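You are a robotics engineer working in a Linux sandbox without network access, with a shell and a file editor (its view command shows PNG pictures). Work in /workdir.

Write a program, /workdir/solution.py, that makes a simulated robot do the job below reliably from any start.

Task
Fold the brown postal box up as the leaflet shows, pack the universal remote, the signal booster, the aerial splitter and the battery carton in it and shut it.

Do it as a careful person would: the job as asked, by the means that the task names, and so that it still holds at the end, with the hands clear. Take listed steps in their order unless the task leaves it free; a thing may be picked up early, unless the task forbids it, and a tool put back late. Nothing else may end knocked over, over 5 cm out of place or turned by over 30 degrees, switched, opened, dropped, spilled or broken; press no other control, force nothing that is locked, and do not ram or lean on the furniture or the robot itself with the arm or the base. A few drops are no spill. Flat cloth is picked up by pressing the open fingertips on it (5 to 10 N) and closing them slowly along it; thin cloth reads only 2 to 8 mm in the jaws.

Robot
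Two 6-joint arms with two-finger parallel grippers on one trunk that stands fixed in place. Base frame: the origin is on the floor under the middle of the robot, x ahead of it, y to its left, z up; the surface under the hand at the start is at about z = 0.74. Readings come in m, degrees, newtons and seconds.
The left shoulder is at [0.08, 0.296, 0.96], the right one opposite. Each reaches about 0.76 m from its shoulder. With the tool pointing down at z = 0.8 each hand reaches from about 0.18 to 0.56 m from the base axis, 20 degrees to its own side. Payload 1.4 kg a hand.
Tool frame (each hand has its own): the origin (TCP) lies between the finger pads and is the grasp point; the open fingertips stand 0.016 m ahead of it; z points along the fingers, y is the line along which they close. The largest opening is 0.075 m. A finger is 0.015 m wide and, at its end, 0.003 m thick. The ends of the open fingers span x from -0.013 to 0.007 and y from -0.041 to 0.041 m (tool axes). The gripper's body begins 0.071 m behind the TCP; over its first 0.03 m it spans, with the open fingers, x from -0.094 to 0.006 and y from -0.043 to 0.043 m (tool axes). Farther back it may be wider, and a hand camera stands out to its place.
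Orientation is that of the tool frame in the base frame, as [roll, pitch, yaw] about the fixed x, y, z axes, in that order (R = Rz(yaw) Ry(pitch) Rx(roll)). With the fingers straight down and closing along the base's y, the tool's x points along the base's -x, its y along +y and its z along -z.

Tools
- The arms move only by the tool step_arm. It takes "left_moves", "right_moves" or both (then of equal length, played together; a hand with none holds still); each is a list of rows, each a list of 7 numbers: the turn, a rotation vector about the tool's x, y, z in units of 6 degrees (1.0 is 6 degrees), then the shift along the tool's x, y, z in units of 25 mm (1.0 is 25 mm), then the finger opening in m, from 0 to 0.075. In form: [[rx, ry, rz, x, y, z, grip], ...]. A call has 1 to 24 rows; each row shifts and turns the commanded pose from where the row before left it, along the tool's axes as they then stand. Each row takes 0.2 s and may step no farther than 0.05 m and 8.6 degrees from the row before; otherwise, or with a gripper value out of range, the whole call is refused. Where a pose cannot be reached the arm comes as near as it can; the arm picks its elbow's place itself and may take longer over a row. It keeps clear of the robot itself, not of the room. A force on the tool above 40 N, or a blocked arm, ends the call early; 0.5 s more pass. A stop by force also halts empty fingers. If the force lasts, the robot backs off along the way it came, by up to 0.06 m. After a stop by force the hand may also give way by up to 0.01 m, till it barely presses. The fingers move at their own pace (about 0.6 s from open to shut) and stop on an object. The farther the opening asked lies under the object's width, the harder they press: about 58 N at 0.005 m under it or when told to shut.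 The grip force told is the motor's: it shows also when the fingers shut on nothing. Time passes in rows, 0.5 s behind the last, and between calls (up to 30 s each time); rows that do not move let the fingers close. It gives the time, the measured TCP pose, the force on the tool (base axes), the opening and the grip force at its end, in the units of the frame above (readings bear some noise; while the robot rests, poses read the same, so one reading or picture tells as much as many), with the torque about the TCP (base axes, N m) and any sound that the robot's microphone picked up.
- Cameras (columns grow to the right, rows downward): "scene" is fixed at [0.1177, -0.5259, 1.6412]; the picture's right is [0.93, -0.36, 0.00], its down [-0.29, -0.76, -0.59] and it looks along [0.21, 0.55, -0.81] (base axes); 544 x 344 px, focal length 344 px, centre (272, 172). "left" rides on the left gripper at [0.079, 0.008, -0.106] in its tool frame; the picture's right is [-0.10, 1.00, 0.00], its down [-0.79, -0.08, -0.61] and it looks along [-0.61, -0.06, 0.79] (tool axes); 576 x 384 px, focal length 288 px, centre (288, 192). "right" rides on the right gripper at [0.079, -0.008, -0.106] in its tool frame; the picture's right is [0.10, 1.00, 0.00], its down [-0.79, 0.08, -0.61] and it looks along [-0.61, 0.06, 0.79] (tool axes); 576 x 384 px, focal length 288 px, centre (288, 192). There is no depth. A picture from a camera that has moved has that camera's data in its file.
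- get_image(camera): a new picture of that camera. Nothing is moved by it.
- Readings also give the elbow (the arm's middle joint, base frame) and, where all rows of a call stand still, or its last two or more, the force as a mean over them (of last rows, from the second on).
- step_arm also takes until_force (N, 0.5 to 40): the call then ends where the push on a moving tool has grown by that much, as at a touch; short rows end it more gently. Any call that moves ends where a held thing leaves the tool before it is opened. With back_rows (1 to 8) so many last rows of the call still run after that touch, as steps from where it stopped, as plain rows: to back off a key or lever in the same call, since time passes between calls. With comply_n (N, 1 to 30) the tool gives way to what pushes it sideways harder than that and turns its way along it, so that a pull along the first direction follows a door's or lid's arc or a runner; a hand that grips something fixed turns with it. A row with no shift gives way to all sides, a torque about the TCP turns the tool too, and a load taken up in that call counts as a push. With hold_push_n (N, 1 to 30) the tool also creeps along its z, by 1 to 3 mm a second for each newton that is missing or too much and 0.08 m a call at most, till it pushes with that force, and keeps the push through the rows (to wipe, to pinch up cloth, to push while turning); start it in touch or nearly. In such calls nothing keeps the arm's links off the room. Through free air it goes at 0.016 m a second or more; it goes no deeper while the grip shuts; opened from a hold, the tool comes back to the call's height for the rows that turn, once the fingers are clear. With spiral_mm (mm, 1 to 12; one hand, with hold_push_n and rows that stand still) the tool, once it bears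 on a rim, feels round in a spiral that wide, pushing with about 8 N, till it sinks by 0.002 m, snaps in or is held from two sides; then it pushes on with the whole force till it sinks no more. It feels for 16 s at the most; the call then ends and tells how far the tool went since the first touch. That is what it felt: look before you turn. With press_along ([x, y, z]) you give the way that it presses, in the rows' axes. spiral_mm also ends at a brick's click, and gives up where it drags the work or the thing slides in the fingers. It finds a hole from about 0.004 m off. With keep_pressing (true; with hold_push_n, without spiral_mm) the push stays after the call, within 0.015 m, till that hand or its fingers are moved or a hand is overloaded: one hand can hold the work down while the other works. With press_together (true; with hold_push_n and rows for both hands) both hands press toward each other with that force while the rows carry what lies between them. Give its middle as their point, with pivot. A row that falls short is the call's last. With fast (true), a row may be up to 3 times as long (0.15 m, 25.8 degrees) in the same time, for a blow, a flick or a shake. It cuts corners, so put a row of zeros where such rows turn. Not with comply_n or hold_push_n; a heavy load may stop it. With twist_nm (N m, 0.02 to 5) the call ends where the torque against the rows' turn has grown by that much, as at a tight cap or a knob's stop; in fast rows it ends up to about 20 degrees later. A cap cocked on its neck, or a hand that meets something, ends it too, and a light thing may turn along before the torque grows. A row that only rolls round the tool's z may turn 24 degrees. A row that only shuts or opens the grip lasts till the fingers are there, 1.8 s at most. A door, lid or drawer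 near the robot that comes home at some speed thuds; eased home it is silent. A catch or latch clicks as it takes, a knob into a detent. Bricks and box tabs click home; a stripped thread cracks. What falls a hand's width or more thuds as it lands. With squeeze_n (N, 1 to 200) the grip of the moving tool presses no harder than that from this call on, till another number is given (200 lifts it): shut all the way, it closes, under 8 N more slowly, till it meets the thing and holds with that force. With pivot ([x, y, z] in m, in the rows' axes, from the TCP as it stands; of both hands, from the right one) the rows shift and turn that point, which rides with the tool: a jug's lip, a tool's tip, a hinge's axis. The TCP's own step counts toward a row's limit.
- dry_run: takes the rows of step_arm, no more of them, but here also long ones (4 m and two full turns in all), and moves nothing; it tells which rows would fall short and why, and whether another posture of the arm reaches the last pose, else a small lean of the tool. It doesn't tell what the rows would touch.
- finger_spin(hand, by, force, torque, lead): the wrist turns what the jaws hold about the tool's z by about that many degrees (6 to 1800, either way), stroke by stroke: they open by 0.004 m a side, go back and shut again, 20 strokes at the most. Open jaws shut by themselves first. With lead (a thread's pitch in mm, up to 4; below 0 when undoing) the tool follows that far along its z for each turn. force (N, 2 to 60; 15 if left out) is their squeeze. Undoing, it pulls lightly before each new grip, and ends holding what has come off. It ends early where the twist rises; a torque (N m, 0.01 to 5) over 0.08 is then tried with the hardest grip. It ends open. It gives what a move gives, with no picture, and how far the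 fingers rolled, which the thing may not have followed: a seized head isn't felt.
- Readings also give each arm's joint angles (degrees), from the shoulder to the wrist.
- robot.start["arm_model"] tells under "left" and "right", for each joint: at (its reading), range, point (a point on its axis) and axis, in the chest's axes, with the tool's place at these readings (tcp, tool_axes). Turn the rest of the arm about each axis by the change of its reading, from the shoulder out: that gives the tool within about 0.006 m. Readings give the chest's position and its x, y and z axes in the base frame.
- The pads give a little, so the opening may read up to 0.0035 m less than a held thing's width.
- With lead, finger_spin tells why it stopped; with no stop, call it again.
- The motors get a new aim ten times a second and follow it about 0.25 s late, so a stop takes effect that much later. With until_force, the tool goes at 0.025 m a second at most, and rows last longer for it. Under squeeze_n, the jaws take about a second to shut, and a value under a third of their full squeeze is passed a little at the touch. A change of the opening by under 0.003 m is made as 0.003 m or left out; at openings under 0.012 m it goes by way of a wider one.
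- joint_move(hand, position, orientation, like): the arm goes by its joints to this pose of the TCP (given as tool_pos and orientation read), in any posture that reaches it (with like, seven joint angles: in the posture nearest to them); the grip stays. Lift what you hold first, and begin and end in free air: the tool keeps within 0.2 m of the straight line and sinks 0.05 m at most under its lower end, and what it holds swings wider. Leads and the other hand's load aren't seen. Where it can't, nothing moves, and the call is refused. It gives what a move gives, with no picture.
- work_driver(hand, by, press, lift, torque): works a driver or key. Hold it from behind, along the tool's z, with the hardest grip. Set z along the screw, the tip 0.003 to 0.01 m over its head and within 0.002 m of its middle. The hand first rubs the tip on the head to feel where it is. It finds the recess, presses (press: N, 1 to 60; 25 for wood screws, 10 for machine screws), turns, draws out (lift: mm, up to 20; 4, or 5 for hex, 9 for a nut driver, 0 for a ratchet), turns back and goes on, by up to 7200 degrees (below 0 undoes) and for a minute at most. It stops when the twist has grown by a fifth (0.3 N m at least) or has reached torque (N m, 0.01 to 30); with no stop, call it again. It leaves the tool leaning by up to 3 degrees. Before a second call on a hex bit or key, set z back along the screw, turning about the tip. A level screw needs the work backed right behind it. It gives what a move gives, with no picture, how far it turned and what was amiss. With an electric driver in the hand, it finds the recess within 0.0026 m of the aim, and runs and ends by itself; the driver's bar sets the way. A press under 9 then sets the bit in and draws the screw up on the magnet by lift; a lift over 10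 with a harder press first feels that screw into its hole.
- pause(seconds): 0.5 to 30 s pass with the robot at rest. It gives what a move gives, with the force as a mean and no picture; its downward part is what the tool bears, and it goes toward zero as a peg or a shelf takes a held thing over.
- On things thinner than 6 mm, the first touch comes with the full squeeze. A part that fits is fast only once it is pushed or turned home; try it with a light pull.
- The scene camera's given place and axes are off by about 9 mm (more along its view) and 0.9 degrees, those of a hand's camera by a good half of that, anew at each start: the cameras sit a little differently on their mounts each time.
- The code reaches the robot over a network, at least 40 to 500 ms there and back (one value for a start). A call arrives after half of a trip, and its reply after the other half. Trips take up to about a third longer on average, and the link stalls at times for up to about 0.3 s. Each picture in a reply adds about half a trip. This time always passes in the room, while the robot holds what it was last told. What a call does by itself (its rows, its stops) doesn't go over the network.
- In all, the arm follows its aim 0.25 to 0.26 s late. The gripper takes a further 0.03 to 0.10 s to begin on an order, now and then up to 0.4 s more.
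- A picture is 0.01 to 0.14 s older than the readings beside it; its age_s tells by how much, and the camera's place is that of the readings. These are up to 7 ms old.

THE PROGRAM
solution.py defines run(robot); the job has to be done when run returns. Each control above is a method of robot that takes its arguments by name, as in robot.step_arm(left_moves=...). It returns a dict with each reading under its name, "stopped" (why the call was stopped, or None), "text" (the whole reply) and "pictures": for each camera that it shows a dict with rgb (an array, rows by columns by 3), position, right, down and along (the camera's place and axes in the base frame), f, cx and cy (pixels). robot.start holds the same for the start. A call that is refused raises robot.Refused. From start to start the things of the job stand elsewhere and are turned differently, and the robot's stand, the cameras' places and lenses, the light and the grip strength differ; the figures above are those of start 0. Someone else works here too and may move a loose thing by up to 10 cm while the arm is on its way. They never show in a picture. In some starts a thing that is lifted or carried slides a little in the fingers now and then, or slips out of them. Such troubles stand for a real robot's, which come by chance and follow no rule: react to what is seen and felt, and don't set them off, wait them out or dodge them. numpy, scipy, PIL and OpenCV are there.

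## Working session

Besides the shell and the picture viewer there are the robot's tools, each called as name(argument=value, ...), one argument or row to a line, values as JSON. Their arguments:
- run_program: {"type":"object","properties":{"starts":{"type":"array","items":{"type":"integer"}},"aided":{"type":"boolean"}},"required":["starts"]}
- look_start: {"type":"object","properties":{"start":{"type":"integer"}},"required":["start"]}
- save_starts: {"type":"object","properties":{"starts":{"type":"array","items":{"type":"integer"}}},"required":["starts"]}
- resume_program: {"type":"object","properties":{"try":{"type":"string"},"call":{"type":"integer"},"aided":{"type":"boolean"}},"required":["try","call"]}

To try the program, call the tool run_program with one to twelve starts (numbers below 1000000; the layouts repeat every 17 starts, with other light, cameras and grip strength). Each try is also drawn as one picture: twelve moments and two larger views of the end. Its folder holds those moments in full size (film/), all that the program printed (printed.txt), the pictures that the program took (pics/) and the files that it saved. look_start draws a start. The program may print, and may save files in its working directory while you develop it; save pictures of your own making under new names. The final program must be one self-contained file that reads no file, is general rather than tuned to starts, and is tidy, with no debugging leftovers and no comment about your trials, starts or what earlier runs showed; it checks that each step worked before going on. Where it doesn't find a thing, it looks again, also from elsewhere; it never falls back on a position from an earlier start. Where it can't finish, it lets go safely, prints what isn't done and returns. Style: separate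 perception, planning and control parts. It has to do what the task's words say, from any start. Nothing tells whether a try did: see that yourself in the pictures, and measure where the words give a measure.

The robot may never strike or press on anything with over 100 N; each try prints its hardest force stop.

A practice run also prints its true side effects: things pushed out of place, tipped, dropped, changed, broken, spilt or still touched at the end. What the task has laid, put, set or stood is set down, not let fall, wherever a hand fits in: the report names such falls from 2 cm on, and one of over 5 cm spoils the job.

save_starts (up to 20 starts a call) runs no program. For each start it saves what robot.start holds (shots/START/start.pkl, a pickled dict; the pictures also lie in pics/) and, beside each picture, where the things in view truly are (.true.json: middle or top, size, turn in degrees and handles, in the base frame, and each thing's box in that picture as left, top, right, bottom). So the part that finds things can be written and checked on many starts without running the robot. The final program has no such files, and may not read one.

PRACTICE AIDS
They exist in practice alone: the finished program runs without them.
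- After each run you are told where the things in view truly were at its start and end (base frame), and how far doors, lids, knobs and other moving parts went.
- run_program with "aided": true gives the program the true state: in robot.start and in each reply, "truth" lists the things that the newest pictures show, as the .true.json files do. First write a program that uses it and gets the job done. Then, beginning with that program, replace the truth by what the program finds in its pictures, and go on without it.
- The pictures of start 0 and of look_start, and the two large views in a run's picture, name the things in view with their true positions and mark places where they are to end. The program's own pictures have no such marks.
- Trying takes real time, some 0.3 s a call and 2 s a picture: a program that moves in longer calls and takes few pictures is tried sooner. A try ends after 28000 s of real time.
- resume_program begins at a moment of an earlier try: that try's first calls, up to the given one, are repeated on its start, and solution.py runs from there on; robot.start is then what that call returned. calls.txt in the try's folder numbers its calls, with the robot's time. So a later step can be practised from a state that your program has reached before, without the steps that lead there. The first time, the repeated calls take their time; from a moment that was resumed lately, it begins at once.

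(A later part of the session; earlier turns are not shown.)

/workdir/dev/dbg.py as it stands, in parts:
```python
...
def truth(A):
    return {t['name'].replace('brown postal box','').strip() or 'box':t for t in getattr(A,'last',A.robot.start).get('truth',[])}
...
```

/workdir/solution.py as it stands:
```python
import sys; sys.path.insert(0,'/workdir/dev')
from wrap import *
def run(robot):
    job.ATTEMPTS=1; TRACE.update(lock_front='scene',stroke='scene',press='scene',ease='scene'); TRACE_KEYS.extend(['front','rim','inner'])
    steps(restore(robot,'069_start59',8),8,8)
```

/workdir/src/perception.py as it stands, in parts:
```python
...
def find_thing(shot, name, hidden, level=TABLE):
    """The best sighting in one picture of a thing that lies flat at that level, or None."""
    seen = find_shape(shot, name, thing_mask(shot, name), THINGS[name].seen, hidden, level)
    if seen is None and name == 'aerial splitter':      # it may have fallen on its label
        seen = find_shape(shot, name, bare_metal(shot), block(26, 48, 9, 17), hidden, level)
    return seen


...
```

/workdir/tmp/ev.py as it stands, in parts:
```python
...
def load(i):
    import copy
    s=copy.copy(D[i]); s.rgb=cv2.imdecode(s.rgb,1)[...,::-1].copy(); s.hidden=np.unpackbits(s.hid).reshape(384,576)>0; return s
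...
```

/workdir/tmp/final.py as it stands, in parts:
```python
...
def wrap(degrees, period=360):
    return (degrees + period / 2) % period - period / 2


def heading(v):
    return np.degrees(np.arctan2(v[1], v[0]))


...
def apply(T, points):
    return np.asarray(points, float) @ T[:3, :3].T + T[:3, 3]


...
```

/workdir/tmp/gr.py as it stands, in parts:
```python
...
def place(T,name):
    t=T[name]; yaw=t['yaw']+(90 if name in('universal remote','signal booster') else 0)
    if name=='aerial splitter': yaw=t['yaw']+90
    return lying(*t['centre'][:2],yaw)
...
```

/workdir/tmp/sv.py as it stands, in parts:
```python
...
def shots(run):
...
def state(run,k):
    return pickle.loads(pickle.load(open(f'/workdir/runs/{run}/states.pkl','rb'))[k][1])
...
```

```bash
cd /workdir && cat dev/wrap.py dev/full.py && cat src/handling.py
```

```text
"""Development wrapper: logs truth against what the program measures, saves states for resuming."""
import sys; sys.path.insert(0,'/workdir/src')
import pickle, traceback, time
from job import *
import control, job
np.set_printoptions(precision=1,suppress=True,linewidth=200)
NAMES={'inner wall':'inner','wall top':'rim','lid flap':'flap','front wall':'front','lid':'lid','back wall':'back'}
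LOG=open('log.txt','w'); SHOTS=[]; STATES={}; TRACE={}; TRACE_KEYS=[]
def log(*a): print(*a,file=LOG,flush=True)
class Spy:
    def __init__(s,robot,base): s.r=robot; s.base=base; s.start=robot.start; s.Refused=robot.Refused; s.truth={}; s.w=None; s.t=0; s.fresh={}; s.fmax=0
    @property
    def n(s): return s.r._n-1+s.base
    def __getattr__(s,k):
        f=getattr(s.r,k)
        def call(**kw):
            w=s.w
            if w is not None and s.t:
                pass
            r=f(**kw); s.t=r.get('time',s.t)
            if r.get('truth'): s.fresh={t['name']:t for t in r['truth']}; s.truth.update(s.fresh)
            if k=='joint_move': log(f'  [{s.n}] ANCHOR',kw['hand'],(np.array(r[kw['hand']+'_tool_pos'])-kw['position'])*1000)
            if k=='step_arm':
                who=[x.name for x in traceback.extract_stack()[:-1] if 'src/' in x.filename and x.name not in('play','move','travel','<lambda>','run_there')][-2:]
                txt=''
                for h in SIDE:
                    if h+'_moves' in kw: txt+=' %s p%s F%s o%.1f'%(h[0],(np.array(r[h+'_tool_pos'])-[0,0,.74])*1000,np.array(r[h+'_wrist_force']).round(),r[h+'_opening']*1000)+(' G%.0f'%r[h+'_grasp_force'] if r[h+'_opening']>.001 and r[h+'_grasp_force']>2 else '')
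                if 'click' in r['text']: txt+=' CLICK*%d'%r['text'].count('click')
                if TRACE and any(k_ in '/'.join(who) for k_ in TRACE):
                    cam=TRACE[[k_ for k_ in TRACE if k_ in '/'.join(who)][0]]
                    q=s.r.get_image(camera=cam); s.fresh={t['name']:t for t in q['truth']}; s.truth.update(s.fresh)
                    txt+=' >> '+fs(true_folds(w),TRACE_KEYS or None)
                    sh=Shot(cam,q['pictures'][cam]); sh.n=s.n; SHOTS.append(sh)
                log(f'  [{s.n}] t{s.t:.0f}','/'.join(who),len(kw.get('left_moves') or kw['right_moves']),txt,r['stopped'] or '',r.get('sound') or '', re.search(r'.*out of reach.*',r['text']).group(0)[:300] if 'out of reach' in r['text'] else '')
            return r
        return call
def true_folds(w,fresh=True):
    T=w.robot.fresh if fresh else w.robot.truth; out={}; far='left' if np.linalg.det(w.box)>0 else 'right'
    for k,t in T.items():
        if 'now' not in t: continue
        k=k.replace('brown postal box ',''); a,_,b=k.partition(' ')
        out[(b.replace('lid ','')+('-' if a==far else '+')) if a in('left','right') else NAMES.get(k,k)]=t['now']
    return out
def true_box(w):
    t=w.robot.truth.get('brown postal box')
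    return t and box_frame(*t['centre'][:2],t['yaw']+90)
def fs(d,keys=None): return ' '.join('%s=%.0f'%(k.replace('front ','f').replace('back ','b'),v) for k,v in d.items() if abs(v)>1 and (keys is None or k in keys))
_look=Workplace.look
def look(w,arm,*a,**k):
    before=(w.box,dict(w.folds),dict(w.doubts))
    try: return _look(w,arm,*a,**k)
    finally:
        f=w.fit; tb=true_box(w); txt=''
        if tb is not None and hasattr(w,'gauge'):
            e=inv(w.gauge@tb)@w.box; txt='boxerr %s %.1f'%(e[:2,3]/MM,heading(e[:,0]))
        tf=true_folds(w); bad={k:w.folds[k] for k in tf if abs(tf[k]-w.folds[k])>5}
        log(f'  [{w.robot.n}] LOOK {arm.name[0]} sup {f.support} ag {f.against} shift',arm.shift/MM,'dbox',(inv(before[0])@w.box)[:2,3]/MM,txt,'| true',fs(tf),'| off',{k:round(v) for k,v in bad.items()})
        SHOTS[-1].ctx=before; SHOTS[-1].args=(a,k); SHOTS[-1].tf=tf
Workplace.look=look
_shoot=Rig.shoot
def shoot(w,arm):
    s=_shoot(w,arm); s.cam0=s.camera; s.n=w.robot.n; s.truth=w.robot.fresh; SHOTS.append(s); return s
Rig.shoot=shoot
import handling
_sight=handling.sight
def sight(w,arm,name,*a):
    s=_sight(w,arm,name,*a); t=w.robot.truth.get(name)
    txt='none' if s is None else 'q%.1f ov%.2f sh%.2f moved %s'%(s.quality,s.overlap,s.share,(s.place[:2,3]-w.places[name][:2,3])/MM)
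    if s is not None and t: txt+=' err %s'%((s.place[:3,3]-apply(w.gauge,t['centre']))[:2]/MM)
    log(f'  [{w.robot.n}] SIGHT {arm.name[0]} {name}',txt); return s
handling.sight=sight
def save(w,key):
    r=w.robot; w.robot=None; f=getattr(w,'fit',None); w.fit=None
    STATES[key]=(r.n,pickle.dumps(w)); w.robot=r; w.fit=f
    pickle.dump(STATES,open('states.pkl','wb'))
def restore(robot,folder,key):
    n,blob=pickle.load(open(f'/workdir/runs/{folder}/states.pkl','rb'))[key]
    w=pickle.loads(blob); [a.__dict__.setdefault('adrift',False) for a in w.arms.values()]; w.robot=Spy(robot,0); w.robot.base=n-w.robot.n; w.robot.w=w
    return w
def fresh(robot):
    w=Workplace(Spy(robot,0)); w.robot.w=w; return w
def report(w,tag):
    tb=true_box(w); txt=''
    if tb is not None and w.box is not None:
        if not hasattr(w,'gauge'): w.gauge=w.box@inv(tb)
        txt='box(%.0f,%.0f,%.0f) '%(*w.box[:2,3]/MM,heading(w.box[:,1]))+fs(true_folds(w,False))
        for n in w.packed:
            t=w.robot.truth[n]; txt+=' %s%s/%.0f'%(n[-4:],apply(inv(tb),t['centre'])/MM,wrap(t['yaw']-heading(tb[:,0]),90))
    log(f'== [{w.robot.n}] t{w.robot.t:.0f} {tag}:',txt)
    return txt
def dump():
    for s in SHOTS:
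        s.__dict__.pop('card_and_background',None)
        if s.rgb.ndim==3: s.rgb=cv2.imencode('.jpg',s.rgb[...,::-1],[cv2.IMWRITE_JPEG_QUALITY,97,cv2.IMWRITE_JPEG_SAMPLING_FACTOR,cv2.IMWRITE_JPEG_SAMPLING_FACTOR_444])[1].ravel()
    pickle.dump(SHOTS,open('shots.pkl','wb'))
def _print(*a):
    e=sys.exc_info()[1]
    where=[(x.name,x.lineno) for x in traceback.extract_tb(e.__traceback__)[2:-1]] if e else ''
    log('TROUBLE',*a,where); "test drop" in str(a[0]) or NOTES.append("[%d] %s"%(W[0].robot.n,str(a[0])[:90]))
job.print=_print; NOTES=[]; W=[None]
def steps(w,first=0,last=99):
    k=first; W[0]=w; txt=''
    try:
        for k,step in list(enumerate(STEPS))[first:last+1]:
            save(w,k); ok=carry_out(w,*step); txt=report(w,f'{k} {step[0]}')
            if not ok: print('FAILED',k,NOTES); return
        save(w,k+1); print('OK',k,NOTES,fs(true_folds(w,False)))
    except Exception as e:
        print('CRASH',k,repr(e),NOTES,[(x.name,x.lineno) for x in traceback.extract_tb(e.__traceback__)[1:]]); traceback.print_exc(file=LOG)
    finally: dump()
def adopt(robot,folder,key,call):
    """State of step `key`, but the robot is at a later call (hands in free air)."""
    w=restore(robot,folder,key); w.robot.base=call-(w.robot.n-w.robot.base); W[0]=w
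    for a in w.arms.values():
        a.update(robot.start); a.commanded=a.read; a.grip=a.opening if a.opening>.001 else 0; w.anchor(a)
    return w
import sys; sys.path.insert(0,'/workdir/dev')
from wrap import *
def run(robot):
    steps(fresh(robot))
from surveying import *

# ======================================================================================================================
# Steps: moving and packing the things
# ======================================================================================================================

CARRY = 0.068
TRIES = 8


def nearest_arm(w, place):
    return w.arms['left' if place[1, 3] > 0 else 'right']


def sight(w, arm, name):
    """A sighting of a thing from where the hand is, turned the way round in which it was last known, or None."""
    seen = find_thing(w.shoot(arm), name, arm.hidden, TABLE + CARD * MM * on_card(w, w.places[name]))
    if seen is not None and seen.place[:, 0] @ w.places[name][:, 0] < 0:
        seen.place = seen.place @ pose(vec(), rot(EZ, 180))
    return seen


def locate(w, name):
    """Looks at a thing from close by, searching for it if it is not where it was."""
    for height, turn in ((0.13, 0), (0.17, 25), (0.13, -25), (0.2, 0)):
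        if name not in w.places:
            search(w, [name])
        arm = nearest_arm(w, w.places[name])
        stand_by(w, w.other(arm))
        w.rise(arm)
        reach(w, arm, Aim(viewpoint(arm, w.places[name], height, turn), OPEN), rest=3)
        seen = sight(w, arm, name)
        if seen is None:
            del w.places[name]
            continue
        w.places[name] = seen.place
        if seen.overlap > (0.8 if seen.quality > 10 else 0.6) and seen.share > 0.6:
            return
    if name not in w.places:
        raise Trouble(f'cannot see the {name} from close by')


def let_go(w, arm, opening):
    """Opens the jaws under the gentle squeeze, and only then lifts that limit."""
    w.carrying, held = None, arm.opening
    for wider in (0.005, 0.009, 0.014):
        w.play({arm: [(arm.commanded, max(opening, held + wider))] * 4})
        if arm.opening > min(held + 0.002, OPEN - 0.002):
            break
    w.play({arm: [(arm.commanded, arm.grip)]}, squeeze_n=200)


def pick_up(w, name, grasp):
    """Returns whether the thing was where it had been seen and is now held."""
    arm, thing, place = grasp.arm, THINGS[name], w.places[name]
    stand_by(w, w.other(arm))
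    reach(w, arm, Aim(grasp.at(place, 0.09), OPEN))
    w.move({arm: Aim(grasp.at(place, 0.045))}, rest=3)
    seen = sight(w, arm, name)
    if seen is None:
        return False
    if gap(seen.place, place)[0] > 0.015 or gap(seen.place, place)[1] > 12:
        w.places[name] = seen.place
        return False
    if seen.share > 0.7 and seen.overlap > 0.85:
        place = seen.place
    w.move({arm: [Aim(grasp.at(place, 0.03), grasp.opening), Aim(grasp.at(place))]}, step=0.01, rest=2)
    w.move({arm: Aim(grasp.at(place), 0)}, rest=3, squeeze_n=thing.squeeze)
    if not -0.006 < arm.opening - thing.size[1] < 0.004:
        let_go(w, arm, grasp.opening)
        return False
    w.carrying, w.grasp, w.places[name] = name, grasp, place
    w.move({arm: Aim(grasp.at(place, 0.015))}, step=0.01)
    grasp.askew = 0
    return True


def holds(w):
    return w.grasp.arm.opening > THINGS[w.carrying].size[1] - 0.007


def carry(w, arm, goal, height):
    """Carries the held thing at a height to above a tool pose, straight in and out where that is far off."""
    start = arm.pose()
    way = [start, drawn_in(arm, start), drawn_in(arm, goal), goal] if gap(start, goal)[0] > 0.15 else [start, goal]
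    w.move({arm: [Aim(shifted(T, vec(z=goal[2, 3] + height - T[2, 3]))) for T in way]}, step=0.035, rest=2)
    if not holds(w):
        raise Trouble(f'the {w.carrying} slipped out of the fingers')


def set_down(w, goal):
    """Carries the held thing to a place on the table and leaves it there."""
    name, grasp, arm = w.carrying, w.grasp, w.grasp.arm
    carry(w, arm, grasp.at(goal), 0.035 if w.folds == FLAT else CARRY)
    w.move({arm: Aim(grasp.at(goal, -0.001))}, step=0.01, rest=2)
    let_go(w, arm, THINGS[name].size[1] + 0.016)
    w.places[name] = goal
    w.move({arm: Aim(grasp.at(goal, CARRY))})


def fetch(w, name):
    """Draws a thing that no grasp fits to a better place with a shut finger."""
    arm = nearest_arm(w, w.places[name])
    plan = plan_fetch(w, arm, name)
    if plan is None:
        raise Trouble(f'the {name} is out of reach')
    T, shift, push = plan
    way, length = unit(shift), np.linalg.norm(shift) + 0.025
    reach(w, arm, Aim(shifted(T, vec(z=0.06)), 0))
    w.move({arm: [Aim(T), Aim(T, force=-push * EZ)]}, step=0.008, rest=2)
    w.move({arm: [Aim(shifted(T, d * way), force=push * (0.4 * way - EZ)) for d in np.linspace(0.01, length, 12)]}, rest=1)
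    w.move({arm: [Aim(shifted(T, vec(z=z) + (length - back) * way)) for back, z in ((0, 0), (0.005, 0.02), (0.005, 0.1))]})
    w.places[name] = shifted(w.places[name], shift)


def set_aside(w, name, zone):
    """Moves a thing to a free place outside the zone, from which it can be packed."""
    for _ in range(TRIES):
        locate(w, name)
        grasp = plan_grasp(w, name)
        if grasp is None:
            fetch(w, name)
            continue
        goal = parking_place(w, name, grasp, zone)
        if goal is None:
            raise Trouble(f'there is no room to put the {name} aside')
        if pick_up(w, name, grasp):
            set_down(w, goal)
            return
    raise Trouble(f'cannot take hold of the {name}')


def put_in_box(w, name, grasp):
    arm, thing = grasp.arm, THINGS[name]

    def at(aside, height):
        return grasp.at(slot(w, name, grasp.turn, aside), height)

    carry(w, arm, at(thing.nudge, 0), CARRY)
    w.look(arm)
    way = ((thing.nudge, CARRY), (thing.nudge, 0.004), (-thing.nudge / 2, 0.002), (0, -0.001))
    w.move({arm: [Aim(at(*row)) for row in way]}, step=0.01, rest=2)
    let_go(w, arm, thing.size[1] + 0.005)
    w.places[name] = slot(w, name, grasp.turn)
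    w.move({arm: [Aim(at(0, 0.03)), Aim(at(0, 0.06))]}, step=0.012)
    w.move({arm: Aim(at(0, 0.1), OPEN)}, rest=2)
    seen = sight(w, arm, name)
    if seen is None or not in_box(w, name, seen.place):
        raise Trouble(f'the {name} is not seen to lie in the box')
    w.places[name] = seen.place
    w.packed.append(name)


def pack(w, name):
    for _ in range(TRIES):
        locate(w, name)
        grasp = plan_grasp(w, name, packing_tilts(w, name))
        leaves_room = len(w.packed) == len(THINGS) - 1 or gap(w.places[name], slot(w, name, 0))[0] < 0.012
        if in_box(w, name, w.places[name]) and (grasp is None or leaves_room):
            w.packed.append(name)
            return
        if grasp is None and plan_grasp(w, name) is None:
            fetch(w, name)
        elif grasp is None:
            set_aside(w, name, work_zone(w.box))
        elif pick_up(w, name, grasp):
            put_in_box(w, name, grasp)
            return
    raise Trouble(f'cannot take hold of the {name}')
```

```bash
cd /workdir && cp dev/full.py solution.py && cp -r src backup/src_082 && cd tmp && cat > t.py <<'EOF'
from sv import *
S=shots('069_start58'); W=state('069_start58',max(pickle.load(open('/workdir/runs/069_start58/states.pkl','rb'))))
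for n,s in S.items():
    if 520<=n<=600 and s.name in SIDE:
        t=s.truth.get('aerial splitter')
        seen=find_thing(s,'aerial splitter',s.hidden)
        txt='none' if seen is None else 'q%.1f ov%.2f sh%.2f'%(seen.quality,seen.overlap,seen.share)
        if seen is not None and t: txt+=' err %s dyaw %.0f'%((seen.place[:3,3]-apply(W.gauge,t['centre']))[:2]/MM, wrap(heading(seen.place[:,0])-t['yaw'],90))
        print(n,s.name,'inview' if t else '-',txt)
EOF
python t.py
```

```text
520 right inview none
524 left inview q4.7 ov0.67 sh1.00 err [ 6.  -2.3] dyaw 18
529 right inview q28.5 ov0.85 sh1.00 err [ 1.4 -3.8] dyaw -2
533 left inview none
534 right inview q10.5 ov0.81 sh1.00 err [-0.3 -4.5] dyaw -4
536 left inview none
537 right inview q14.3 ov0.81 sh1.00 err [ 1.1 -0.1] dyaw -4
539 left inview none
540 right inview q9.7 ov0.77 sh1.00 err [ 3.2 -2.7] dyaw -8
546 left inview none
547 right inview q15.8 ov0.81 sh1.00 err [3.3 0.1] dyaw -3
549 left inview none
550 right inview q12.7 ov0.79 sh1.00 err [-0.3 -6.6] dyaw -4
552 left inview none
553 right inview q14.7 ov0.83 sh1.00 err [ 1.3 -3. ] dyaw -3
561 right inview none
565 left inview q4.3 ov0.65 sh1.00 err [ 4.2 -2.6] dyaw 22
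569 left inview none
570 right inview q11.2 ov0.83 sh1.00 err [-1.  -4.3] dyaw -3
572 left inview none
573 right inview q15.0 ov0.81 sh1.00 err [0.2 0.3] dyaw -5
575 left inview none
576 right inview q9.4 ov0.76 sh1.00 err [ 3.3 -3.1] dyaw -8
582 left inview none
583 right inview q14.6 ov0.79 sh1.00 err [ 3.7 -0.5] dyaw -4
585 left inview none
586 right inview q12.3 ov0.79 sh1.00 err [-0.5 -7.5] dyaw -6
588 left inview none
589 right inview q14.4 ov0.83 sh1.00 err [ 1.2 -3.4] dyaw -5
597 right inview none
```

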